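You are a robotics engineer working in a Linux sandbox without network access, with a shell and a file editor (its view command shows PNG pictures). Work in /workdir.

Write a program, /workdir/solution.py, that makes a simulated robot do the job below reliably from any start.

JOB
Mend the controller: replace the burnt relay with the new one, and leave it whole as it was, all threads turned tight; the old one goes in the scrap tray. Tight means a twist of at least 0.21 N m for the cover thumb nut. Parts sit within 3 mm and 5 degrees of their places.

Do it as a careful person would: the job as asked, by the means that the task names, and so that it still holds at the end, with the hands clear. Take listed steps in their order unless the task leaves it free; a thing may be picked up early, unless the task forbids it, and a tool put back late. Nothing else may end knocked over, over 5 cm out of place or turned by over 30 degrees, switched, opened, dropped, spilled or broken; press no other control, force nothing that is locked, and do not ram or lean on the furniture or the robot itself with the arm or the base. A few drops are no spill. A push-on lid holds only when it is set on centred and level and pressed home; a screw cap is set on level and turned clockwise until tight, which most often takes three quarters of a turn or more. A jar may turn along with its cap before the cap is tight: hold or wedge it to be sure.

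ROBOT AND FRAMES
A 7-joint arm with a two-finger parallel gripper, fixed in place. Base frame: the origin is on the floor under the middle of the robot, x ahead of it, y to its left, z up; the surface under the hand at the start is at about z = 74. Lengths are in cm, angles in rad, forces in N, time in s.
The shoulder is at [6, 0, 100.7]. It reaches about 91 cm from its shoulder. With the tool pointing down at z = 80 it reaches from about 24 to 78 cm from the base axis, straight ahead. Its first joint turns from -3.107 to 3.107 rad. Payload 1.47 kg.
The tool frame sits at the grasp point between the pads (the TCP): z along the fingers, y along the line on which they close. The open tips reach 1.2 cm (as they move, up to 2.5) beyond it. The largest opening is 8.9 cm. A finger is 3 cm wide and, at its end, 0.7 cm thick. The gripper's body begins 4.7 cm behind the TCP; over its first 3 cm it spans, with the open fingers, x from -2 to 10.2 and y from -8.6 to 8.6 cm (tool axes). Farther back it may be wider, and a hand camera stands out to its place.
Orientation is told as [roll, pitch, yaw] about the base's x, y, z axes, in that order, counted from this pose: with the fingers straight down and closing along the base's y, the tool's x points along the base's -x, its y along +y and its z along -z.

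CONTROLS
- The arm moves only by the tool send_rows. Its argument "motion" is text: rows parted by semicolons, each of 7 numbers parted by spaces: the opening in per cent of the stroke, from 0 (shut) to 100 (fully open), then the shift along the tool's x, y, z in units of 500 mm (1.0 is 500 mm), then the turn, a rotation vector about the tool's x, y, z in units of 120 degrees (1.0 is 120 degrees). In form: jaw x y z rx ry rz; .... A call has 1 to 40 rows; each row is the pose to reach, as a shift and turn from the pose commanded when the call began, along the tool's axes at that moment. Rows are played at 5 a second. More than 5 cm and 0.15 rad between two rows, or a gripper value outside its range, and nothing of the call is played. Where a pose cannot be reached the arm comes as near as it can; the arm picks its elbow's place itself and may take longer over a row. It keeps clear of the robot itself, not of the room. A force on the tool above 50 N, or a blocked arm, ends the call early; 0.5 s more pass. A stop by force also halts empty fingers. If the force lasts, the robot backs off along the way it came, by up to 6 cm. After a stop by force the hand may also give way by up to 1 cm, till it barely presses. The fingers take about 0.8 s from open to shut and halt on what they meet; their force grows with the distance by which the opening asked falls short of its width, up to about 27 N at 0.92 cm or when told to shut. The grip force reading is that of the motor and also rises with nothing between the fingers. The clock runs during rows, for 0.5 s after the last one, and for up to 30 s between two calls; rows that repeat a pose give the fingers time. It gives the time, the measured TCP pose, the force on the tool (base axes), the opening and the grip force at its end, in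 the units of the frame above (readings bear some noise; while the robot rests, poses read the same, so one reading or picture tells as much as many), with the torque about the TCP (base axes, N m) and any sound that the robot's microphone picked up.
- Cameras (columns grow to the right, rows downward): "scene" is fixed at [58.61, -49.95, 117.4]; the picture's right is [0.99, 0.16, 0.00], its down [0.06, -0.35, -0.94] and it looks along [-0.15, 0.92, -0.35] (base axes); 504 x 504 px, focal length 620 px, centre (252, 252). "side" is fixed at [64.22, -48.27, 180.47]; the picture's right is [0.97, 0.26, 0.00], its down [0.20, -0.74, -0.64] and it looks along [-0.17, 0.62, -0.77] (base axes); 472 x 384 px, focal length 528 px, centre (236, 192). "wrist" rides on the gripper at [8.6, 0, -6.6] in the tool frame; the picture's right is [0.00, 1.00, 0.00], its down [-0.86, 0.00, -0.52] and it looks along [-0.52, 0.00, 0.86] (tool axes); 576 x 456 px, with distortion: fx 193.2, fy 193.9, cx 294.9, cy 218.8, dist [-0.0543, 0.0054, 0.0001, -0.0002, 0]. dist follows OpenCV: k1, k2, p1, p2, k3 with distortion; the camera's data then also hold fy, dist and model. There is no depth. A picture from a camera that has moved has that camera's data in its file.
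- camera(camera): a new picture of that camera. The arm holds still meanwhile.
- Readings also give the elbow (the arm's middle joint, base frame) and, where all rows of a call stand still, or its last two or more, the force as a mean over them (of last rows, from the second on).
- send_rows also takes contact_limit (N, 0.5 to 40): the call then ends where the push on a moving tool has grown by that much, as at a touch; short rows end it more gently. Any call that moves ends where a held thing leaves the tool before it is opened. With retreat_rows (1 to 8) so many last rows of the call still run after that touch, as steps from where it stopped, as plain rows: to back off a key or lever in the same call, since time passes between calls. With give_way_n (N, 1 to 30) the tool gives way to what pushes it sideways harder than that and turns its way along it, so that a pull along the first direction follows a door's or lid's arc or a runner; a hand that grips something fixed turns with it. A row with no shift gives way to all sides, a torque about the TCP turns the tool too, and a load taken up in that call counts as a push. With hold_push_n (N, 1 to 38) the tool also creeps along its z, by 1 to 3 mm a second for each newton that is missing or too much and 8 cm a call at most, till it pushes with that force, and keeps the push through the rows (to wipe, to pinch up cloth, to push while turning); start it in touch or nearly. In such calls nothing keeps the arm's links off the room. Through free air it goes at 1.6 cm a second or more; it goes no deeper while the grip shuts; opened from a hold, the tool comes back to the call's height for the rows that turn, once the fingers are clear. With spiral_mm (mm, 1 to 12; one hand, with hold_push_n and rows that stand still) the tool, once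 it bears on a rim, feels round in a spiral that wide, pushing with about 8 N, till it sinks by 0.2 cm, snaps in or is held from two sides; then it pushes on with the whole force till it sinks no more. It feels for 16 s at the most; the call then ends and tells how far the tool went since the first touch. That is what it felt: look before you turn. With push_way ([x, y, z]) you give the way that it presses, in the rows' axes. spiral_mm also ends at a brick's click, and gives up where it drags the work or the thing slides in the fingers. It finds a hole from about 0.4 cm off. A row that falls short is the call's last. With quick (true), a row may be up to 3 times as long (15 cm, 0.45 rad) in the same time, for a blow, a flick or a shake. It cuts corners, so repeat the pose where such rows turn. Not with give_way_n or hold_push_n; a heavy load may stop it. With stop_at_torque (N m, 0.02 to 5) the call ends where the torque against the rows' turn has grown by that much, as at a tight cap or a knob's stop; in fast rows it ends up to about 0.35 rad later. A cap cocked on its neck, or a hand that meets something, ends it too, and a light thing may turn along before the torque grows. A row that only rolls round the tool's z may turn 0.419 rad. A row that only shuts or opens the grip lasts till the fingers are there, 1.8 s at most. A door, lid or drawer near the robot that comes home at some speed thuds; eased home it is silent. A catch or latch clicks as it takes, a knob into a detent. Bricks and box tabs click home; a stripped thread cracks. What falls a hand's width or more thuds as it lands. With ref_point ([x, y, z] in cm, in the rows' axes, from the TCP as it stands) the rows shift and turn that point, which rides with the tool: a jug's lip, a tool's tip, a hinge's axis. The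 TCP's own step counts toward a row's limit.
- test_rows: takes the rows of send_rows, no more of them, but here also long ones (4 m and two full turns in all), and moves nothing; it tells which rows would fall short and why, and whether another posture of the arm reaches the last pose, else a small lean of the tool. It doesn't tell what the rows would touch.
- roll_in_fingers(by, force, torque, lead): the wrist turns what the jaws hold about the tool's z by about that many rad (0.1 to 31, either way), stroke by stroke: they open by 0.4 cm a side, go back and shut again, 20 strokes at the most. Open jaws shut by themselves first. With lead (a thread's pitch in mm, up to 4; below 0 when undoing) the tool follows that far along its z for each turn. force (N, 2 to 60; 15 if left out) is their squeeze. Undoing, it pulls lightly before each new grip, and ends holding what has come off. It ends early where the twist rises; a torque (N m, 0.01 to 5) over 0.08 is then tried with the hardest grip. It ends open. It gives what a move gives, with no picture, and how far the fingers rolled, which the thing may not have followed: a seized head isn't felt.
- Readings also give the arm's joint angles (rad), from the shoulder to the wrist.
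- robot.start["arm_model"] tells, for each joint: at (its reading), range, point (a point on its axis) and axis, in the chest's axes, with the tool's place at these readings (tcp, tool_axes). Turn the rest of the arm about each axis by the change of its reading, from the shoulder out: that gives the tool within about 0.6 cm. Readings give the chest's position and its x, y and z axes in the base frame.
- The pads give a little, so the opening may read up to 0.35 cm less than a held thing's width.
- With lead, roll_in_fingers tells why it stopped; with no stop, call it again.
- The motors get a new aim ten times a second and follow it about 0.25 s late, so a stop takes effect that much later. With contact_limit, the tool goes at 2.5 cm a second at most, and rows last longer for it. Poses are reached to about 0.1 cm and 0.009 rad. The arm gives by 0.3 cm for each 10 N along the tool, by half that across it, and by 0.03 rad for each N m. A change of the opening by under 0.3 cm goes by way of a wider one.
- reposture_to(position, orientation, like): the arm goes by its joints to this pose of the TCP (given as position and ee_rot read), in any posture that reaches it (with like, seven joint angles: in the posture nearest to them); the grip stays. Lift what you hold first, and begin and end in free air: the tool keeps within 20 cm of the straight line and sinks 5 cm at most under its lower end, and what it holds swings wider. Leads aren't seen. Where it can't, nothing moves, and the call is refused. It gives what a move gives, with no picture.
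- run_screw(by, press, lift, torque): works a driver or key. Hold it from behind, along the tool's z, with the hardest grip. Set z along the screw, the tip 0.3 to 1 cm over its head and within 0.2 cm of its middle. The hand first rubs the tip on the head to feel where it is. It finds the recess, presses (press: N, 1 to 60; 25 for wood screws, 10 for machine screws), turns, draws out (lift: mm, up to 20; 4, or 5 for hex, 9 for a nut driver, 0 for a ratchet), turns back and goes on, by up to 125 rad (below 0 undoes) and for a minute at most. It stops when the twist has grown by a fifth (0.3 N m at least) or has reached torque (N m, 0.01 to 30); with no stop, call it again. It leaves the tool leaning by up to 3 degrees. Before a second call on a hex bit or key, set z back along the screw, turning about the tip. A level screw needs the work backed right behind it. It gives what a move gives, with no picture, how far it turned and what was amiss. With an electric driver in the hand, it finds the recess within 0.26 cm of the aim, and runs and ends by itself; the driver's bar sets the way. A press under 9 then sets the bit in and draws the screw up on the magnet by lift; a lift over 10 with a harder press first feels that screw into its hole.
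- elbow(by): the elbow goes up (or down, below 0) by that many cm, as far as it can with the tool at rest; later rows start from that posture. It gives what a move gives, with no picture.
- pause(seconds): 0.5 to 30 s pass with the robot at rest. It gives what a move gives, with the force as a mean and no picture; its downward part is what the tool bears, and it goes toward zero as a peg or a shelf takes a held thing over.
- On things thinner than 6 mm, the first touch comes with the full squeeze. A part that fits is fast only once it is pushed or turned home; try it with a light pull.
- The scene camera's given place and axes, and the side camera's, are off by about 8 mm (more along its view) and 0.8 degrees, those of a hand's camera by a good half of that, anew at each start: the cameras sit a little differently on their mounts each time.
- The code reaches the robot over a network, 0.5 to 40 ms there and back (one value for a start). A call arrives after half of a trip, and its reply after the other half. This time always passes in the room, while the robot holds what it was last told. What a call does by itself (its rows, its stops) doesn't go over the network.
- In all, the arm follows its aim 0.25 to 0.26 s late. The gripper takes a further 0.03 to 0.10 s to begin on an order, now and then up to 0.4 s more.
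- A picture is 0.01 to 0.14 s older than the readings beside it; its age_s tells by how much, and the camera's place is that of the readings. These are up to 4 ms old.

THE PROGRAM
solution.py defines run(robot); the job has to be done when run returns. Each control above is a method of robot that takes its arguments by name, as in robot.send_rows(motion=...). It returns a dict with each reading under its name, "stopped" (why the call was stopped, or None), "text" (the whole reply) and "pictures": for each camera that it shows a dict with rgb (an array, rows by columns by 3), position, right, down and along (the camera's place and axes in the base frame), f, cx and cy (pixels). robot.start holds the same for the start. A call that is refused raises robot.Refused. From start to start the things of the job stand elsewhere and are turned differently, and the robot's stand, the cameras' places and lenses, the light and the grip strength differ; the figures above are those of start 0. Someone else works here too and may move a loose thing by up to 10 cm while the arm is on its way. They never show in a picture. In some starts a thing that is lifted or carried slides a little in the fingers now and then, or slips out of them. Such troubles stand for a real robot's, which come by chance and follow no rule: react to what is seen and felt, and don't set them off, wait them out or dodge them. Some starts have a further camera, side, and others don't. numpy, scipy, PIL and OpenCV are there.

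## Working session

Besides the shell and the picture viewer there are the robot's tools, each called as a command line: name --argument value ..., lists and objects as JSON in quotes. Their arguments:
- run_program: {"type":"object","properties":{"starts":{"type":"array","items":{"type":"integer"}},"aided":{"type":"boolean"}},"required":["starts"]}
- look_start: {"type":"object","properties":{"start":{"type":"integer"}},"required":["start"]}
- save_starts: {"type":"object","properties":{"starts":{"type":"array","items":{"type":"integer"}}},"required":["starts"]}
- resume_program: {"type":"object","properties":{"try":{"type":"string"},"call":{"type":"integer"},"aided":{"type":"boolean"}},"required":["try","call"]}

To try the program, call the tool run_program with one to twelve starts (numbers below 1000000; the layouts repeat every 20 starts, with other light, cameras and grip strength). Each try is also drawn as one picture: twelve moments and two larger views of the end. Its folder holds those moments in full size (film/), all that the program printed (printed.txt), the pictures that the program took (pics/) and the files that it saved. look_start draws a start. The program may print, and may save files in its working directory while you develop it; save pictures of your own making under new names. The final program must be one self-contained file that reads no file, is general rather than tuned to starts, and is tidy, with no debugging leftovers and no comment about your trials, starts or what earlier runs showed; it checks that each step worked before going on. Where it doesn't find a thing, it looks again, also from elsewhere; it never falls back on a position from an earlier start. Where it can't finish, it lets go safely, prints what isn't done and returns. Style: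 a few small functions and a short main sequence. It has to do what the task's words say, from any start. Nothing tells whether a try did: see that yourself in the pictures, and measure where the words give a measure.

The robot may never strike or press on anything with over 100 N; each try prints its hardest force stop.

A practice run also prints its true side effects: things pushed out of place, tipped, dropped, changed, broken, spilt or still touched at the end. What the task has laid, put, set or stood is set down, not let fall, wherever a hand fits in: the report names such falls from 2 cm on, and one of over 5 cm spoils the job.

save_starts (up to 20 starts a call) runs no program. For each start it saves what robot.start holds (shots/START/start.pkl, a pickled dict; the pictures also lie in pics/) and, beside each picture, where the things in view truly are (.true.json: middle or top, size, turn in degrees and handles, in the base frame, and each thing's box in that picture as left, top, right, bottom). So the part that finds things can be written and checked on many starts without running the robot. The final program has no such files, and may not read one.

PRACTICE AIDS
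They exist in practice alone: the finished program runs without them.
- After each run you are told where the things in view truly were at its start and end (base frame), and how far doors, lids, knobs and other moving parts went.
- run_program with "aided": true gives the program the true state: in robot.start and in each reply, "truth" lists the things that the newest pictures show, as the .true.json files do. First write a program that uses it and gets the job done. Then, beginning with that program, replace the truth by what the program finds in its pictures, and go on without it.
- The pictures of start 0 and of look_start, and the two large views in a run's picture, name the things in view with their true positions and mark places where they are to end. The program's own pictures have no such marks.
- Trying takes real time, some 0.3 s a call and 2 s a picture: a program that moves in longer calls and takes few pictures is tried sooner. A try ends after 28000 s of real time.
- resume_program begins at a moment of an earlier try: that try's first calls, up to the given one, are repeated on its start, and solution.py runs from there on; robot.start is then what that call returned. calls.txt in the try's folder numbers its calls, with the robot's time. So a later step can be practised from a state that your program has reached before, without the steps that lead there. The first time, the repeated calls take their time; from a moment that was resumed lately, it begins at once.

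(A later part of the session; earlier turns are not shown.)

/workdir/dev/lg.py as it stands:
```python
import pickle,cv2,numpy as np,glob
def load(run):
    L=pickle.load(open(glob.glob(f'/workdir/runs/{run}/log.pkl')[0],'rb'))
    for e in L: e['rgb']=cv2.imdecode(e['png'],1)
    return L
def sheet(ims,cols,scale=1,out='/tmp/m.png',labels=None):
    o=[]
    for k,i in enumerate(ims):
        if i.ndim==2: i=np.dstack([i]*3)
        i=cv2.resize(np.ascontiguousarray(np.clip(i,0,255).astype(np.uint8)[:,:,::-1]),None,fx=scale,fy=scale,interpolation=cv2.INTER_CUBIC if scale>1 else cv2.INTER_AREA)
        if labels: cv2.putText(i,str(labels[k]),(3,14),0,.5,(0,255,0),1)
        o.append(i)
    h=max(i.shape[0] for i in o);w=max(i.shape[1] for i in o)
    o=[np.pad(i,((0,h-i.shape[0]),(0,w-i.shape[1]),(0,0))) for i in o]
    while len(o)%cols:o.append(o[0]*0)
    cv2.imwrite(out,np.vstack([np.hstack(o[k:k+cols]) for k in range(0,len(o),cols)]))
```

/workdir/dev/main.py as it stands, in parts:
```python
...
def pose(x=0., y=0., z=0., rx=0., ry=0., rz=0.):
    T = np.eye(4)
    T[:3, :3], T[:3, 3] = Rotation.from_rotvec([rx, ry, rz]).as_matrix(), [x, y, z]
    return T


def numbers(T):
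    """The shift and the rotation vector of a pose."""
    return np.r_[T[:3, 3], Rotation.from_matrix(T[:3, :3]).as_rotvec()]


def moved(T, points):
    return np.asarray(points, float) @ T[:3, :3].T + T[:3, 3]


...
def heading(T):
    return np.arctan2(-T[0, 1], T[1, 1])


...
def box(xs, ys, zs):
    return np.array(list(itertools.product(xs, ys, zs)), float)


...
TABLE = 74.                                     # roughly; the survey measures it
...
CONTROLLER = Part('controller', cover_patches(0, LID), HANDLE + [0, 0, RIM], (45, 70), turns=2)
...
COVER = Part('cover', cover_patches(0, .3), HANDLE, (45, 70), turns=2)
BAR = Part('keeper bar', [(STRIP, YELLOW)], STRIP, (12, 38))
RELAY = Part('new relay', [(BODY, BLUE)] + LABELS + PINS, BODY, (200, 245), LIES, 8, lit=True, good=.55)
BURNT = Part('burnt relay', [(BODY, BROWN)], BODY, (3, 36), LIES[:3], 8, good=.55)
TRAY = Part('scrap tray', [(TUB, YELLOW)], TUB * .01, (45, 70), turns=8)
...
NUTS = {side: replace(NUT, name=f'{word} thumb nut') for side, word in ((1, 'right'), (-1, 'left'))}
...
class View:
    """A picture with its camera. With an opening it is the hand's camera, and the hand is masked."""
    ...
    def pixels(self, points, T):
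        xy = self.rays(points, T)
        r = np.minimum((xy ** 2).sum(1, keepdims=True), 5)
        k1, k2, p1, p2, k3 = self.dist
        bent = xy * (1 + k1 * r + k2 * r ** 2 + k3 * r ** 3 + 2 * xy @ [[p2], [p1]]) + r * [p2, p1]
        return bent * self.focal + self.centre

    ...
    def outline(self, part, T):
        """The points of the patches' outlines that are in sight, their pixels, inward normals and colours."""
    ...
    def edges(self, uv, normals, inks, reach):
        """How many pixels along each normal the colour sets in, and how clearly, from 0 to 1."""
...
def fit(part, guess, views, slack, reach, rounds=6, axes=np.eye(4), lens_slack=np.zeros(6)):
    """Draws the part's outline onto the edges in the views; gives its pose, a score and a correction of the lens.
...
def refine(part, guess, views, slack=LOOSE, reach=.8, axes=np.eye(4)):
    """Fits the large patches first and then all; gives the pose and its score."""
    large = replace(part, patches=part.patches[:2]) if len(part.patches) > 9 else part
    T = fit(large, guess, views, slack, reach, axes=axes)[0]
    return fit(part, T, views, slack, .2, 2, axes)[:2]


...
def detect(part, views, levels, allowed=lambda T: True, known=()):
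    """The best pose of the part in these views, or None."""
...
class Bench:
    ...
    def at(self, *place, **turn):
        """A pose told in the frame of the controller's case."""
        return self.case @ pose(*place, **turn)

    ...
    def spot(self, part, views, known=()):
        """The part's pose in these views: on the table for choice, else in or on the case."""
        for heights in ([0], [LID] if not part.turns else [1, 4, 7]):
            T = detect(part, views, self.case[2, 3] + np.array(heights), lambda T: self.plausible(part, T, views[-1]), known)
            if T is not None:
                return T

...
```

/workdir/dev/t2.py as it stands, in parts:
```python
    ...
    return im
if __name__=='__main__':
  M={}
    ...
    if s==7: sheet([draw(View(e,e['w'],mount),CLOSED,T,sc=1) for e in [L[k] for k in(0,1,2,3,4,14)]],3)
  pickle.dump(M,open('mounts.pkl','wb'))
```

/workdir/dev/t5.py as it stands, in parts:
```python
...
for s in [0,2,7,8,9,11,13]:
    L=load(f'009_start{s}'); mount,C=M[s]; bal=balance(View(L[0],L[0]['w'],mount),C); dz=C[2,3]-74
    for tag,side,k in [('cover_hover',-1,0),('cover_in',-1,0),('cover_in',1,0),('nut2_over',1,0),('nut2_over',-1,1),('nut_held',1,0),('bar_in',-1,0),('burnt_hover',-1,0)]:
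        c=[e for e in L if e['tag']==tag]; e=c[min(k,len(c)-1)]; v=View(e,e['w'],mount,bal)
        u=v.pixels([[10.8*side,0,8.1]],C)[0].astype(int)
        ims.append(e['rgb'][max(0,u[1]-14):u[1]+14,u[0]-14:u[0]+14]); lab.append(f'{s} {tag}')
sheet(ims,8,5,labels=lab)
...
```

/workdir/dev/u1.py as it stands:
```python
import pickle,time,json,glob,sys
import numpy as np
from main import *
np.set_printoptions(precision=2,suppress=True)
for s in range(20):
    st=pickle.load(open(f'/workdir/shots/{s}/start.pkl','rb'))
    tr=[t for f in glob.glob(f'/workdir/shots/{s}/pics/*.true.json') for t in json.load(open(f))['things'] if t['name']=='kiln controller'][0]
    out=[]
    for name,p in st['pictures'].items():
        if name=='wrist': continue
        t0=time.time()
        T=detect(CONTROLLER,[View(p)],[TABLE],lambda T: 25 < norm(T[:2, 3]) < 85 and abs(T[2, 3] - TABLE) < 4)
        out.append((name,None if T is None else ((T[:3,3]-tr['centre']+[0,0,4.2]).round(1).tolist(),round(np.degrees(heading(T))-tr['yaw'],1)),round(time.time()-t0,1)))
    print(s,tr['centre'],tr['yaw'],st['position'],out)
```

```bash
cd /workdir/dev; sed -i "s/if t\['name'\]=='kiln controller'\]\[0\]/if t['name']=='controller cover'][0]/; s/\[0,0,4.2\]/[0,0,8.7]/; s/round(np.degrees(heading(T))-tr\['yaw'\],1)/round(float(np.degrees(heading(T))-tr['yaw']),1)/" u1.py
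export OMP_NUM_THREADS=1; python3 u1.py
```

```text
0 [44.3, 38.9, 82.7] -45.0 [15.58, 34.85, 106.35] [('scene', ([-0.6, 1.2, -1.2], 0.8), 1.2), ('side', ([-0.2, -0.6, 1.1], -0.7), 0.8)]
1 [40.7, 35.4, 82.7] -45.0 [11.72, 40.0, 101.69] [('scene', ([0.3, 0.4, 0.0], -0.1), 0.6), ('side', ([-1.2, -1.5, 0.7], 0.0), 0.5)]
2 [37.2, 38.9, 82.7] -45.0 [23.75, 28.7, 102.79] [('scene', ([-0.3, 1.4, -0.6], 0.4), 1.2), ('side', ([0.0, 0.4, 0.2], -0.3), 1.0)]
3 [37.2, 38.9, 82.7] -45.0 [37.53, 29.84, 110.29] [('scene', ([1.5, 0.3, 0.7], 0.3), 0.6), ('side', ([-0.8, 0.9, 0.4], 0.9), 0.9)]
4 [40.7, 42.4, 82.7] -45.0 [38.66, 6.34, 109.21] [('scene', ([-0.7, 0.5, 1.6], 0.7), 0.9), ('side', ([-0.6, -0.4, 0.6], -0.3), 0.4)]
5 [37.2, 38.9, 82.7] -45.0 [35.85, 23.59, 109.74] [('scene', ([1.1, 0.7, -1.4], 0.4), 1.4), ('side', ([1.5, -0.3, -1.3], -0.7), 1.0)]
6 [44.3, 46.0, 82.7] -45.0 [43.12, 26.0, 104.36] [('scene', ([0.6, -1.8, 1.5], -0.7), 0.7), ('side', ([-0.2, -0.5, 0.7], 0.4), 1.0)]
7 [40.7, 35.4, 82.7] -45.0 [18.29, 44.73, 105.04] [('scene', ([1.7, 0.5, -0.7], 0.1), 1.5), ('side', ([-0.3, -0.7, -0.5], 0.1), 0.6)]
8 [47.8, 28.3, 82.7] -45.0 [14.93, 40.88, 108.73] [('scene', ([1.2, 1.2, -0.8], -0.3), 0.9), ('side', ([0.4, -0.7, -0.1], -0.3), 0.7)]
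9 [37.2, 31.8, 82.7] -45.0 [45.69, 7.3, 102.78] [('scene', ([0.5, -0.8, -0.9], 0.4), 0.6), ('side', ([0.2, 0.0, -0.2], -0.3), 1.0)]
10 [37.2, 38.9, 82.7] -45.0 [38.74, 5.68, 110.5] [('scene', ([2.4, 0.0, -1.0], -0.3), 0.5), ('side', ([0.8, -1.0, 0.2], -0.4), 0.4)]
11 [43.8, 1.2, 82.7] -90.0 [43.2, 24.37, 110.57] [('scene', ([0.6, 0.6, -0.5], 0.3), 0.5), ('side', ([-0.2, -0.4, -0.4], -0.6), 0.5)]
12 [44.3, 31.8, 82.7] -45.0 [43.66, 30.74, 100.86] [('scene', ([0.3, 0.7, -0.0], -0.7), 0.7), ('side', ([0.3, -0.9, -0.5], 0.2), 0.5)]
13 [44.3, 31.8, 82.7] -45.0 [39.85, 9.77, 110.2] [('scene', ([-1.6, 2.1, -0.6], 1.3), 1.0), ('side', ([-0.3, 0.1, -0.1], 0.1), 0.8)]
14 [37.2, 31.8, 82.7] -45.0 [23.7, 43.32, 106.25] [('scene', ([0.3, 0.3, -0.6], 0.5), 1.0), ('side', ([0.2, -0.5, 0.2], -1.0), 1.0)]
15 [33.7, 42.4, 82.7] -45.0 [45.21, 0.68, 109.79] [('scene', ([-0.1, 1.9, 1.0], 1.1), 0.8), ('side', ([0.5, 0.4, -0.1], -0.5), 0.8)]
16 [37.2, 31.8, 82.7] -45.0 [39.18, 0.64, 106.67] [('scene', ([0.1, 1.0, -1.4], 1.1), 1.1), ('side', ([1.5, 0.1, -0.5], -1.0), 0.5)]
17 [33.7, 35.4, 82.7] -45.0 [40.7, 34.54, 105.57] [('scene', ([-0.1, 1.0, -0.3], 0.4), 0.8), ('side', ([1.4, -0.4, -0.5], -0.5), 0.6)]
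18 [47.8, 35.4, 82.7] -45.0 [39.95, 35.41, 109.64] [('scene', ([0.2, 1.9, 0.2], 0.4), 0.8), ('side', ([-0.1, -1.2, 0.5], -0.8), 0.6)]
19 [47.8, 35.4, 82.7] -45.0 [51.19, 0.41, 100.47] [('scene', ([0.8, 2.2, -0.9], -0.4), 1.0), ('side', ([1.2, 0.1, 0.1], 0.0), 0.6)]
```

```bash
cd /workdir/dev; cat > u2.py <<'EOF'
import pickle,time,json,glob,sys
import numpy as np
from main import *
from lg import *
np.set_printoptions(precision=3,suppress=True,linewidth=170)
STARTS=[0,2,3,4,5,7,8,9,11,13,16,18]
def tr(e,name,near=None):
    c=[t for t in e['truth'] if t['name']==name]
    if not c: return None
    return c[0] if near is None else min(c,key=lambda t:norm(np.array(t.get('centre',t.get('top')))-near))
def draw(v,shape,T,im=None,sc=2):
    if im is None:
        im=v.rgb.copy(); im[v.clear==0]=im[v.clear==0]*.7+[0,50,50]
        im=cv2.resize(im,None,fx=sc,fy=sc,interpolation=cv2.INTER_CUBIC)
    if shape is not None and T is not None:
        for u in v.outline(shape,T)[1]: cv2.circle(im,tuple(int(x) for x in ((u+.5)*sc-.5)*8),8,(0,255,0),-1,cv2.LINE_8,3)
    return im
def tool(e):
    T=np.eye(4); T[:3,:3]=e['R']; T[:3,3]=e['p']; return T
if __name__=='__main__':
  M={}
  for s in STARTS:
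    L=load(f'009_start{s}'); t=tr(L[0],'controller cover')
    T0=pose(*t['centre'][:2],74,0,0,np.radians(t['yaw']))
    t0=time.time()
    case=detect(CONTROLLER,[View(L[0],L[0]['w'])],[TABLE],lambda T: abs(T[2, 3] - TABLE) < 4)
    print(numbers(inv(T0)@case),round(time.time()-t0,2),end=' ')
    case=pose(*case[:2,3],TABLE,rz=heading(case))
    mount = np.eye(4)
    for part, reach in ((replace(CONTROLLER, patches=CONTROLLER.patches[:2]), 2), (CONTROLLER, .2)):
        views = [View(e, e['w'], mount) for e in L[:4]]
        case, score, correction = fit(part, case, views, np.array([1, 1, 1, 0, 0, .05]), reach, lens_slack=np.repeat([.5, .01], 3))
        mount = mount @ correction
    colours, seen = views[0].colours(box(np.arange(-22, 22, .5), np.arange(-16, -11, .5), [0]), case)
    grey = np.median(colours[seen], 0)
    M[s]=(mount,case,grey.mean()/grey)
    print(s,numbers(inv(T0)@case)[[0,1,2,5]],round(score,2),grey,round(time.time()-t0,2))
  pickle.dump(M,open('mounts.pkl','wb'))
EOF
export OMP_NUM_THREADS=1; python3 u2.py
cat > u3.py <<'EOF'
from u2 import *
M=pickle.load(open('mounts.pkl','rb'))
def mock(s):
    b=Bench.__new__(Bench); b.mount,b.case,b.balance=M[s]; b.slot=0; b.where={n:b.at(99,99,0) for n in NUTS.values()}; return b
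JOBS={'nut':(NUTS[1],'cover thumb nut',.7,[['nut_parked'],['nut2_hover'],['nut2_hover','nut2_near'],['nut_hover'],['nut_on']]),
'cover':(COVER,'controller cover',1.35,[['cover_hover'],['cover_parked'],['cover2_hover','cover2_near'],['cover2_grip'],['cover_in']]),
'bar':(BAR,'keeper bar',.4,[['bar_hover'],['bar_parked'],['bar2_hover','bar2_near'],['bar2_grip'],['bar_in']]),
'relay':(RELAY,'relay',2.5,[['spare_wide'],['spare_hover','spare_near'],['spare_near']]),
'tray':(TRAY,'scrap tray',0,[['tray'],['burnt_parked'],['spare_wide']]),
'burnt':(BURNT,'burnt relay',2.5,[['open'],['burnt_hover','burnt_near'],['burnt_parked'],['spare_wide']])}
if __name__=='__main__':
  for job in sys.argv[1:]:
    part,name,h,sets=JOBS[job]; res={}; bad=[]; lab=[]
    for s in M:
        L=load(f'009_start{s}'); b=mock(s)
        for tags in sets:
          for i,e in enumerate(L):
            if e['tag']!=tags[-1] or [x['tag'] for x in L[i-len(tags)+1:i+1]]!=tags: continue
            V=[View(x,x['w'],b.mount,b.balance) for x in L[i-len(tags)+1:i+1]]; t0=time.time()
            T=b.spot(part,V); dt=time.time()-t0
            ts=[t for t in e['truth'] if t['name']==name]
            err=ez=ye=sc=0
            if T is not None and ts:
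                c=moved(T,[0,0,h]); t=tr(e,name,c); d=c-t.get('centre',t.get('top')); err=norm(d[:2]); ez=d[2]
                sc=refine(part,T,V,reach=.2)[1]
                if part.turns:
                    ye=(np.degrees(np.arctan2(T[1,0],T[0,0]))-t['yaw']+90)%180-90
                    if abs(np.degrees(np.arccos(np.clip(T[2,2],-1,1)))-t.get('tilt',0))>10: ye=999
            res.setdefault('+'.join(tags),[]).append((sc,err,abs(ez),abs(ye),dt))
            if T is None or err>.3 or abs(ye)>3 or not ts:
                bad.append(draw(V[-1],part,T,sc=1)); lab.append(f"{s} {i} {e['tag']} s{sc:.2f} e{err:.2f} y{ye:.0f}")
    for k,r in res.items():
        r=np.array(r); print(job,k,len(r),'score',np.percentile(r[:,0],[0,10,50]).round(2),'err',np.percentile(r[:,1],[50,100]).round(2),'z',np.percentile(r[:,2],[50,100]).round(2),'yaw',r[:,3].max().round(1),'t',r[:,4].max().round(1))
    print(lab)
    if bad: sheet(bad[:12],4,.8,out=f'/tmp/{job}.png',labels=lab)
EOF
(python3 u3.py nut cover bar > /tmp/a.txt 2>&1 &  python3 u3.py relay tray burnt > /tmp/b.txt 2>&1; wait); cat /tmp/a.txt /tmp/b.txt
```

```text
[ 0.357 -0.667  0.085 -0.    -0.    -0.004] 0.91 0 [-0.004 -0.051 -0.052  0.   ] 0.95 [78.128 84.269 96.267] 1.76
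[-0.366 -0.029  0.264 -0.     0.     0.001] 0.95 2 [-0.037 -0.035  0.052  0.002] 0.92 [71.08  75.039 82.032] 1.47
[ 0.296  0.504 -0.604  0.    -0.     0.001] 0.62 3 [-0.068 -0.016  0.096  0.005] 0.95 [85.641 86.246 90.411] 1.16
[ 0.614 -0.341 -0.955 -0.    -0.    -0.006] 0.41 4 [ 0.009  0.023 -0.023  0.001] 0.95 [57.206 60.19  64.628] 0.93
[-0.012 -0.842 -0.196 -0.    -0.     0.006] 0.48 5 [-0.033 -0.075 -0.072  0.002] 0.93 [ 78.401  92.123 104.374] 1.0
[ 0.326 -0.198 -0.85   0.    -0.     0.002] 0.8 7 [-0.002  0.003  0.033  0.001] 0.93 [64.813 72.41  83.651] 1.49
[ 0.033 -0.645 -0.332 -0.    -0.    -0.01 ] 0.65 8 [ 0.009 -0.032  0.055  0.004] 0.87 [59.337 65.015 74.392] 1.26
[-0.947 -0.214  0.159 -0.     0.    -0.003] 0.77 9 [-0.033 -0.045 -0.131 -0.002] 0.94 [61.812 64.545 70.949] 1.43
[ 0.023  0.096 -0.222 -0.    -0.    -0.009] 0.54 11 [ 0.008 -0.004 -0.021 -0.   ] 0.94 [58.372 59.953 61.834] 1.22
[ 0.739  0.237  0.097  0.    -0.    -0.002] 0.78 13 [-0.066 -0.065  0.117 -0.003] 0.91 [70.286 73.813 85.006] 1.33
[-0.582 -0.522  0.536 -0.     0.    -0.006] 0.65 16 [-0.115 -0.046 -0.083  0.007] 0.89 [63.407 63.155 64.14 ] 1.2
[ 0.182 -0.192 -0.097 -0.    -0.    -0.01 ] 0.48 18 [ 0.041 -0.022  0.068  0.003] 0.9 [67.167 68.108 71.085] 0.99
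nut nut_parked 24 score [0.72 0.83 0.92] err [0.41 0.58] z [1.06 1.28] yaw 0.0 t 0.5
nut nut2_hover 15 score [0.78 0.81 0.92] err [0.43 0.5 ] z [1.05 1.17] yaw 0.0 t 0.5
nut nut2_hover+nut2_near 15 score [0.72 0.72 0.82] err [0.13 0.3 ] z [0.19 0.48] yaw 0.0 t 0.9
nut nut_hover 24 score [0.58 0.74 0.8 ] err [0.52 8.25] z [0.94 7.65] yaw 0.0 t 0.9
nut nut_on 13 score [0.55 0.6  0.73] err [ 0.26 15.79] z [0.42 7.27] yaw 0.0 t 1.3
['0 7 nut_parked s0.95 e0.44 y0', '0 11 nut_parked s0.96 e0.56 y0', '0 58 nut2_hover s0.95 e0.47 y0', '0 64 nut2_hover s0.96 e0.46 y0', '0 4 nut_hover s0.78 e0.43 y0', '0 8 nut_hover s0.95 e0.59 y0', '0 69 nut_on s0.70 e0.64 y0', '2 11 nut_parked s0.97 e0.39 y0', '2 57 nut2_hover s0.78 e0.33 y0', '2 63 nut2_hover s0.80 e0.36 y0', '2 68 nut_on s0.55 e15.79 y0', '3 7 nut_parked s0.89 e0.46 y0', '3 11 nut_parked s0.94 e0.45 y0', '3 57 nut2_hover s0.95 e0.48 y0', '3 4 nut_hover s0.79 e0.41 y0', '3 8 nut_hover s0.90 e0.70 y0', '4 7 nut_parked s0.95 e0.50 y0', '4 11 nut_parked s0.96 e0.40 y0', '4 4 nut_hover s0.58 e8.25 y0', '4 8 nut_hover s0.92 e0.69 y0', '5 7 nut_parked s0.85 e0.49 y0', '5 11 nut_parked s0.91 e0.49 y0', '5 8 nut_hover s0.92 e0.62 y0', '7 7 nut_parked s0.83 e0.44 y0', '7 11 nut_parked s0.94 e0.46 y0', '7 58 nut2_hover s0.84 e0.48 y0', '7 64 nut2_hover s0.91 e0.43 y0', '7 8 nut_hover s0.89 e0.71 y0', '7 63 nut_on s0.73 e0.48 y0', '8 7 nut_parked s0.82 e0.39 y0', '8 11 nut_parked s0.83 e0.40 y0', '8 59 nut2_hover s0.84 e0.41 y0', '8 65 nut2_hover s0.86 e0.45 y0', '8 8 nut_hover s0.92 e0.37 y0', '8 64 nut_on s0.79 e0.56 y0', '9 7 nut_parked s0.87 e0.52 y0', '9 11 nut_parked s0.91 e0.34 y0', '9 58 nut2_hover s0.90 e0.50 y0', '9 64 nut2_hover s0.92 e0.40 y0', '9 4 nut_hover s0.81 e0.44 y0', '9 8 nut_hover s0.89 e0.79 y0', '9 63 nut_on s0.74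 e0.45 y0', '11 7 nut_parked s0.93 e0.39 y0', '11 11 nut_parked s0.94 e0.34 y0', '11 57 nut2_hover s0.94 e0.42 y0', '11 63 nut2_hover s0.95 e0.36 y0', '11 4 nut_hover s0.77 e0.49 y0', '11 8 nut_hover s0.88 e0.78 y0', '13 7 nut_parked s0.91 e0.43 y0', '13 11 nut_parked s0.97 e0.58 y0', '13 58 nut2_hover s0.93 e0.45 y0', '13 64 nut2_hover s0.94 e0.40 y0', '13 8 nut_hover s0.88 e0.81 y0', '16 11 nut_parked s0.96 e0.39 y0', '16 4 nut_hover s0.77 e0.56 y0', '16 8 nut_hover s0.96 e0.62 y0', '18 7 nut_parked s0.84 e0.37 y0', '18 11 nut_parked s0.91 e0.37 y0', '18 8 nut_hover s0.89 e0.55 y0']
cover cover_hover 12 score [0.89 0.92 0.94] err [0.04 0.1 ] z [0.06 0.17] yaw 0.4 t 2.4
cover cover_parked 11 score [0.89 0.91 0.93] err [0.05 0.12] z [0.1  0.26] yaw 0.4 t 0.4
cover cover2_hover+cover2_near 9 score [0.   0.   0.91] err [0.04 0.13] z [0.06 0.19] yaw 0.2 t 1.5
cover cover2_grip 9 score [0.92 0.95 0.97] err [0.04 0.07] z [0.09 0.23] yaw 0.5 t 0.5
cover cover_in 8 score [0.   0.62 0.93] err [0.03 0.1 ] z [0.08 0.15] yaw 0.3 t 2.1
['0 52 cover2_near s0.00 e0.00 y0', '3 51 cover2_near s0.00 e0.00 y0', '3 56 cover_in s0.00 e0.00 y0']
bar bar_hover 11 score [0.  0.  0.7] err [2.43 4.49] z [0.39 0.79] yaw 999.0 t 0.9
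bar bar_parked 11 score [0.88 0.92 0.97] err [0.1  0.24] z [0.45 0.84] yaw 0.4 t 0.2
bar bar2_hover+bar2_near 9 score [0.   0.67 0.93] err [0.08 0.14] z [0.1  0.18] yaw 999.0 t 0.5
bar bar2_grip 9 score [0.66 0.72 0.8 ] err [1.41 6.9 ] z [0.09 0.26] yaw 0.4 t 0.2
bar bar_in 9 score [0.   0.   0.73] err [2.59 3.61] z [0.38 0.79] yaw 0.7 t 1.0
['0 18 bar_hover s0.73 e3.62 y0', '0 45 bar2_grip s0.83 e1.83 y-0', '0 50 bar_in s0.77 e3.61 y-0', '2 18 bar_hover s0.00 e0.00 y0', '2 45 bar2_grip s0.66 e1.41 y0', '2 49 bar_in s0.00 e0.00 y0', '3 18 bar_hover s0.76 e3.07 y999', '3 45 bar2_grip s0.73 e6.90 y0', '3 49 bar_in s0.80 e2.72 y0', '4 18 bar_hover s0.65 e2.43 y0', '5 18 bar_hover s0.63 e4.39 y0', '5 45 bar2_grip s0.78 e1.38 y-0', '5 50 bar_in s0.73 e2.59 y0', '7 45 bar2_grip s0.80 e1.05 y0', '8 44 bar2_near s0.90 e0.08 y999', '8 45 bar2_grip s0.80 e0.96 y0', '8 50 bar_in s0.00 e0.00 y0', '9 18 bar_hover s0.71 e4.49 y-0', '9 45 bar2_grip s0.83 e0.66 y-0', '9 50 bar_in s0.00 e0.00 y0', '11 18 bar_hover s0.70 e4.00 y-0', '11 45 bar2_grip s0.74 e5.05 y0', '11 49 bar_in s0.62 e3.52 y1', '13 18 bar_hover s0.00 e0.00 y0', '13 44 bar2_near s0.00 e0.00 y0', '13 45 bar2_grip s0.82 e1.91 y-0', '13 49 bar_in s0.75 e3.39 y-0', '18 18 bar_hover s0.71 e2.42 y0']
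relay spare_wide 11 score [0.69 0.76 0.82] err [0.22 0.64] z [0.34 1.1 ] yaw 3.4 t 3.8
relay spare_hover+spare_near 11 score [0.   0.72 0.82] err [0.21 0.4 ] z [0.38 0.51] yaw 999.0 t 34.1
relay spare_near 11 score [0.66 0.7  0.77] err [0.29 0.38] z [0.35 0.42] yaw 999.0 t 5.4
['0 35 spare_near s0.82 e0.25 y999', '0 35 spare_near s0.73 e0.36 y999', '3 32 spare_wide s0.85 e0.64 y2', '4 35 spare_near s0.00 e0.00 y0', '5 35 spare_near s0.84 e0.21 y999', '5 35 spare_near s0.78 e0.34 y999', '8 32 spare_wide s0.81 e0.33 y3', '8 35 spare_near s0.79 e0.24 y999', '8 35 spare_near s0.73 e0.32 y999', '9 32 spare_wide s0.87 e0.34 y2', '9 35 spare_near s0.78 e0.24 y999', '9 35 spare_near s0.70 e0.29 y999', '11 35 spare_near s0.77 e0.35 y999', '13 32 spare_wide s0.83 e0.44 y2', '13 35 spare_near s0.72 e0.40 y999', '13 35 spare_near s0.66 e0.38 y-0']
tray tray 11 score [0.63 0.64 0.66] err [0.32 0.46] z [0.1  0.35] yaw 0.3 t 0.7
tray burnt_parked 11 score [0.   0.82 0.85] err [0.25 0.39] z [0.05 0.19] yaw 0.7 t 1.2
tray spare_wide 11 score [0.88 0.9  0.91] err [0.35 0.54] z [0.26 0.53] yaw 0.4 t 0.9
['0 29 tray s0.66 e0.32 y-0', '0 32 spare_wide s0.91 e0.35 y-0', '2 32 spare_wide s0.90 e0.45 y0', '3 29 tray s0.66 e0.36 y-0', '4 32 spare_wide s0.91 e0.36 y0', '5 29 tray s0.66 e0.36 y-0', '5 31 burnt_parked s0.82 e0.39 y-0', '5 32 spare_wide s0.91 e0.47 y0', '7 29 tray s0.64 e0.46 y0', '7 31 burnt_parked s0.83 e0.37 y-0', '7 32 spare_wide s0.91 e0.36 y0', '8 29 tray s0.64 e0.44 y0', '8 31 burnt_parked s0.00 e0.00 y0', '8 32 spare_wide s0.91 e0.33 y0', '9 32 spare_wide s0.88 e0.54 y-0', '13 29 tray s0.84 e0.38 y0']
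burnt open 11 score [0.57 0.58 0.67] err [ 5.35 28.92] z [2.44 5.94] yaw 999.0 t 12.2
burnt burnt_hover+burnt_near 11 score [0. 0. 0.] err [0.   9.66] z [0.   2.01] yaw 999.0 t 25.1
burnt burnt_parked 11 score [0.94 0.97 0.99] err [0.19 0.28] z [0.33 0.48] yaw 0.6 t 4.7
burnt spare_wide 11 score [0.97 0.99 0.99] err [ 0.18 12.53] z [0.6  1.61] yaw 999.0 t 9.2
['0 24 open s0.61 e8.37 y999', '0 26 burnt_near s0.00 e0.00 y0', '2 24 open s0.57 e10.22 y1', '2 26 burnt_near s0.00 e0.00 y0', '2 32 spare_wide s0.99 e1.07 y999', '3 24 open s0.58 e4.12 y999', '3 26 burnt_near s0.67 e9.44 y-0', '4 24 open s0.59 e5.02 y999', '4 26 burnt_near s0.00 e0.00 y0', '5 24 open s0.72 e0.46 y999', '5 26 burnt_near s0.56 e9.45 y999', '7 24 open s0.67 e5.35 y81', '7 26 burnt_near s0.00 e0.00 y0', '8 24 open s0.79 e7.75 y89', '8 26 burnt_near s0.00 e0.00 y0', '9 24 open s0.96 e28.92 y999', '9 26 burnt_near s0.53 e9.66 y999', '11 24 open s0.75 e4.46 y999', '11 26 burnt_near s0.00 e0.00 y0', '13 24 open s0.69 e6.89 y999', '13 26 burnt_near s0.00 e0.00 y0', '13 32 spare_wide s0.97 e12.53 y999', '18 24 open s0.66 e0.38 y999', '18 26 burnt_near s0.00 e0.00 y0']
```

View /tmp/burnt.png

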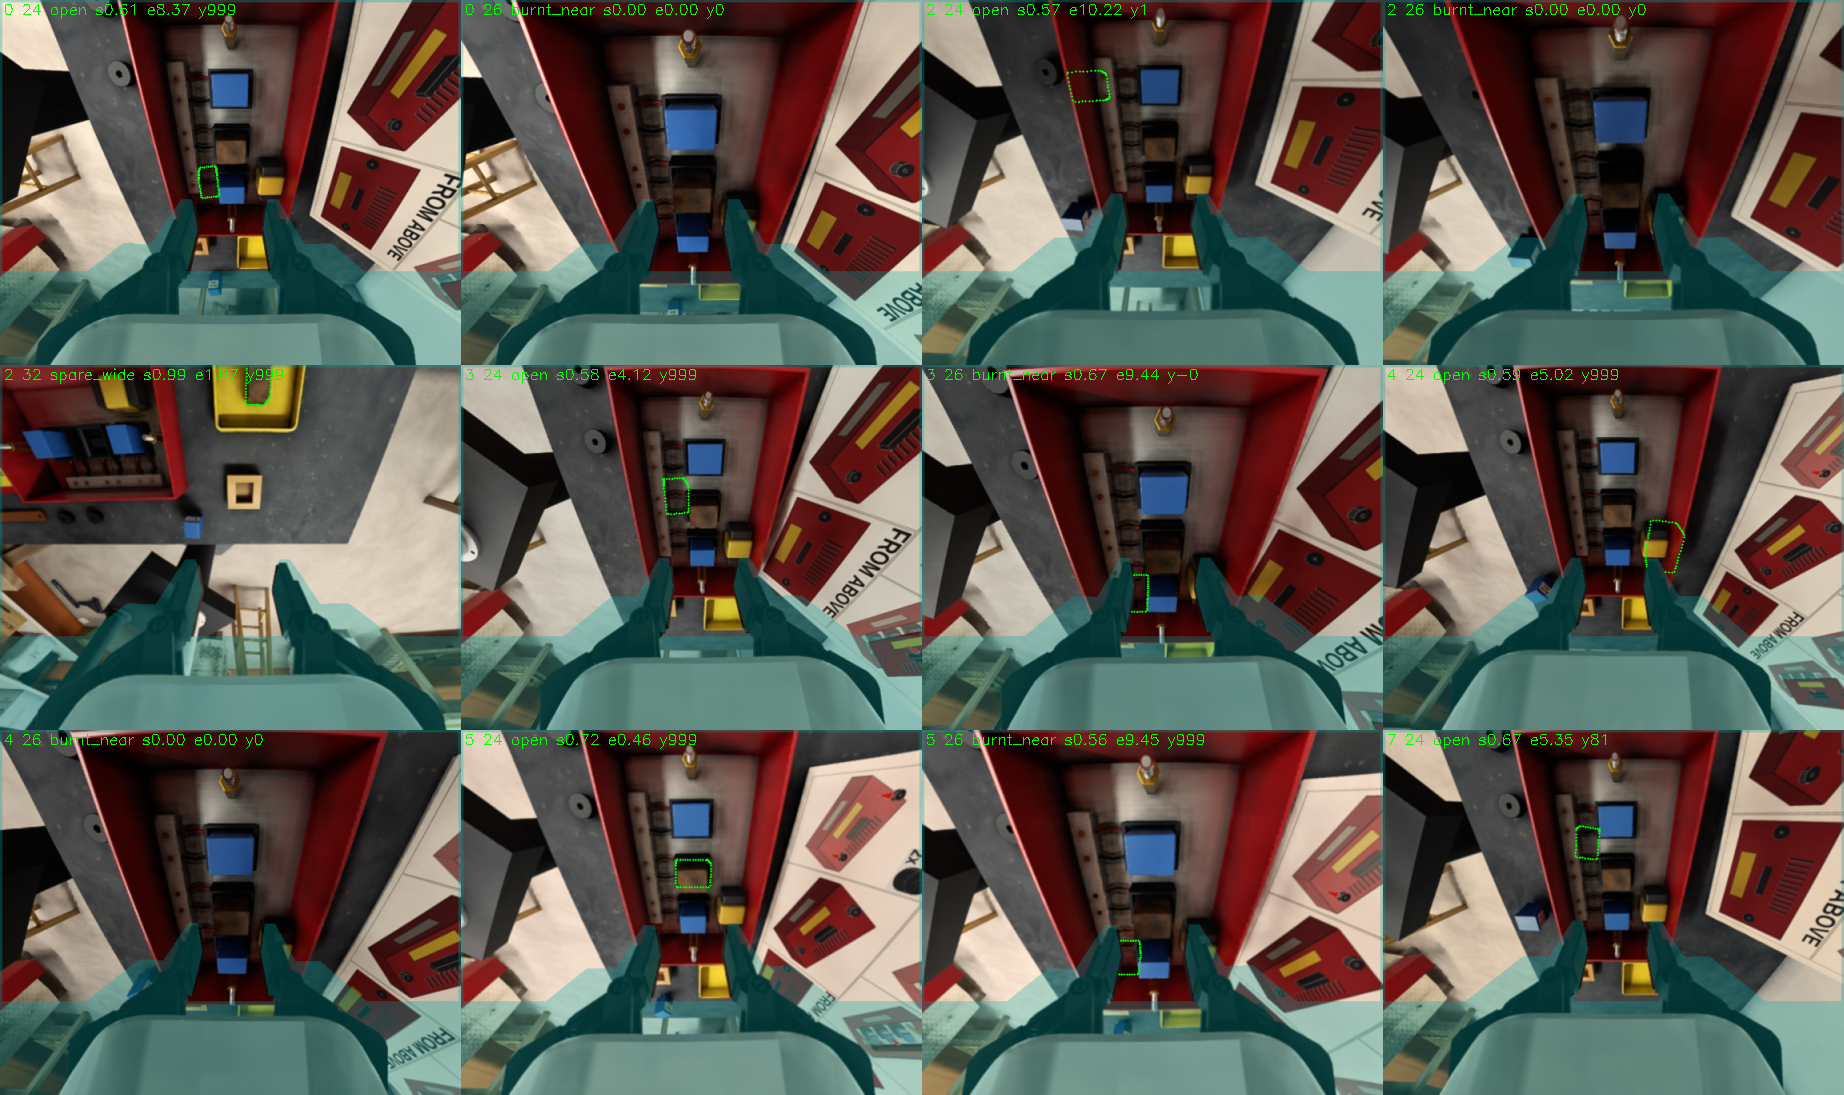

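View /tmp/bar.png

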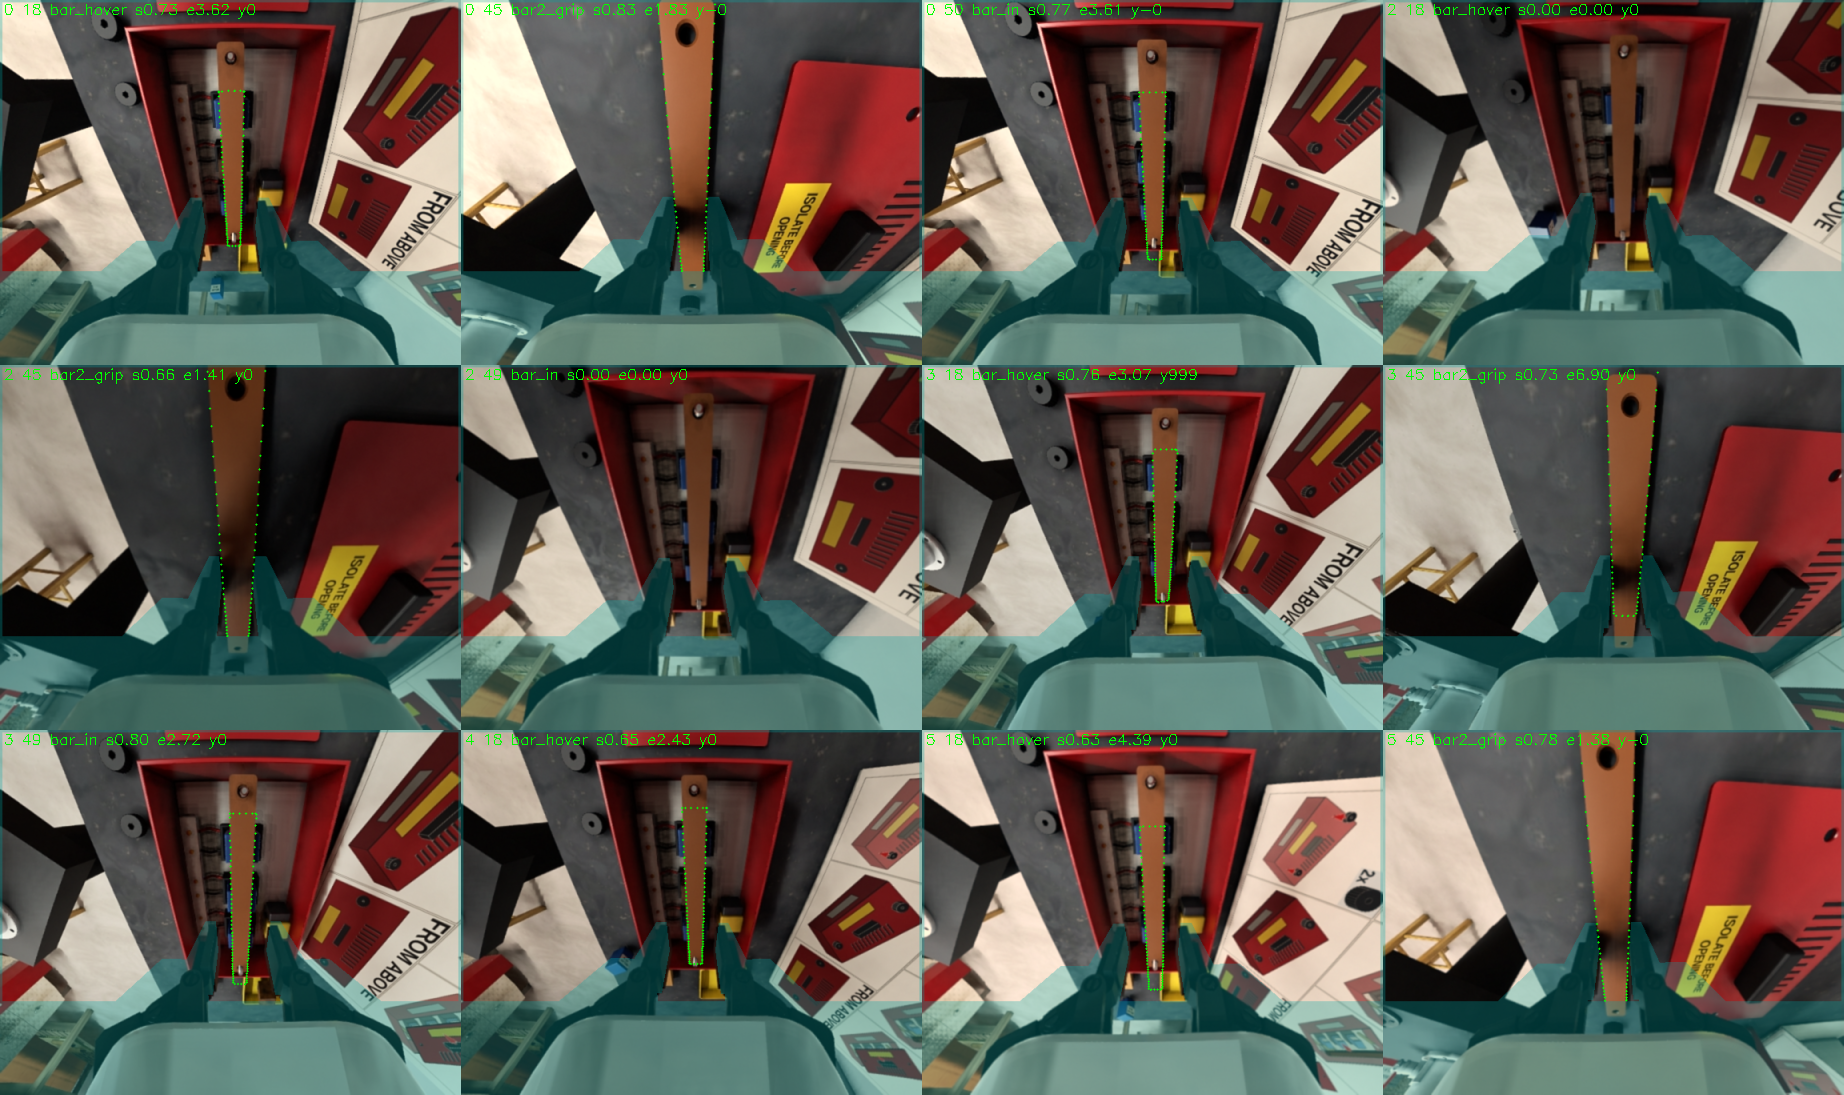

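```bash
cd /workdir/dev; cat > u4.py <<'EOF'
from u3 import *
ims=[];lab=[]
for s in [0,4,9,16]:
    L=load(f'009_start{s}'); b=mock(s)
    for tag in ['nut_hover','nut_parked','nut_held','nut2_near','nut2_over','cover_in']:
        es=[e for e in L if e['tag']==tag]
        if not es: continue
        e=es[-1]; v=View(e,e['w'],b.mount,b.balance)
        t=tr(e,'cover thumb nut',e['p']); 
        T=pose(*t['centre'])@pose(z=-.7+b.case[2,3]-74); P=NUT
        if tag=='cover_in': T=b.at(-10.8,0,STUD_TOP); P=STUD
        uv=v.pixels([[0,0,1.4*(P is NUT)]],T)[0].astype(int)
        v.rgb=255*(v.rgb/255)**.6
        im=draw(v,P,T,sc=4); ims.append(im[max(0,uv[1]*4-130):uv[1]*4+130,uv[0]*4-130:uv[0]*4+130]); lab.append(f'{s} {tag}')
sheet(ims,6,1,labels=lab)
# radius estimates
for tags in (['nut_parked'],['nut2_near'],['nut_hover']):
  out=[]
  for s in STARTS:
    L=load(f'009_start{s}'); b=mock(s)
    for e in L:
        if e['tag'] in tags:
            v=View(e,e['w'],b.mount,b.balance); t=tr(e,'cover thumb nut',e['p']); T=pose(*t['centre'])@pose(z=-.7+b.case[2,3]-74)
            T,sc=refine(NUT,T,[v],FLAT,.3)
            pts,uv,n,ink=v.outline(NUT,T); g,w=v.edges(uv,n,ink,3); px=v.focal[0]/norm(T[:3,3]-v.pose[:3,3]); r=norm(pts[:,:2],axis=1)
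            out.append([*(T[:2,3]-t['centre'][:2]),sc,.34-np.median(g[r<1])/px,1.38-np.median(g[r>1])/px])
  out=np.array(out); print(tags,out.mean(0),out.std(0),abs(out).max(0))
EOF
export OMP_NUM_THREADS=1; python3 u4.py
```

```text
['nut_parked'] [0.    0.021 0.813 0.337 1.291] [0.05  0.05  0.05  0.022 0.011] [0.095 0.13  0.884 0.371 1.313]
['nut2_near'] [-0.004 -0.029  0.778  0.353  1.309] [0.048 0.055 0.061 0.02  0.008] [0.084 0.108 0.846 0.374 1.319]
['nut_hover'] [-0.028 -0.041  0.708  0.346  1.361] [0.068 0.049 0.035 0.008 0.016] [0.221 0.131 0.797 0.359 1.382]
```

View /tmp/m.png

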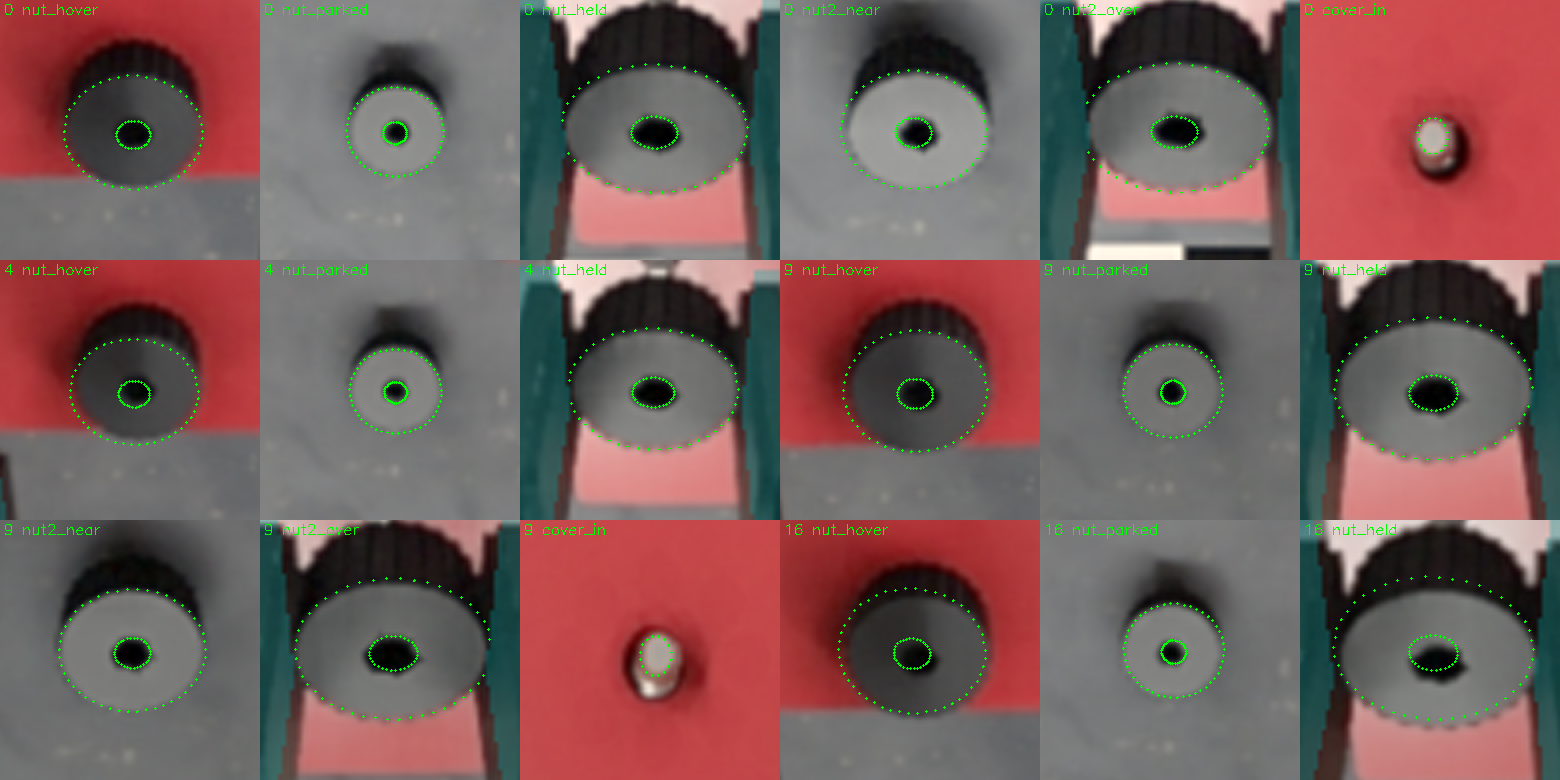

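```bash
cd /workdir/dev; cat > u5.py <<'EOF'
from u3 import *
ims=[];lab=[]
for s in [0,4,9,18]:
    L=load(f'009_start{s}'); b=mock(s)
    for e in [e for e in L if e['tag'] in ['spare_wide','spare_hover','spare_near','spare_grip','spare_held']][:6]:
        v=View(e,e['w'],b.mount,b.balance)
        t=min([t for t in e['truth'] if t['name']=='relay'],key=lambda t:t['centre'][2]) if e['tag']!='spare_held' else tr(e,'relay',e['p'])
        T=pose(*t['centre'],rz=np.radians(t['yaw']))@pose(z=-2.5+b.case[2,3]-74); P=RELAY
        uv=v.pixels([[0,0,2.9]],T)[0].astype(int)
        v.rgb=255*(v.rgb/255)**.6
        im=draw(v,P if s!=18 else None,T,sc=3); ims.append(im[max(0,uv[1]*3-150):uv[1]*3+150,max(0,uv[0]*3-150):uv[0]*3+150]); lab.append(f"{s} {e['tag']}")
sheet(ims,6,1,labels=lab)
EOF
export OMP_NUM_THREADS=1; python3 u5.py
```

```text
(no output)
```

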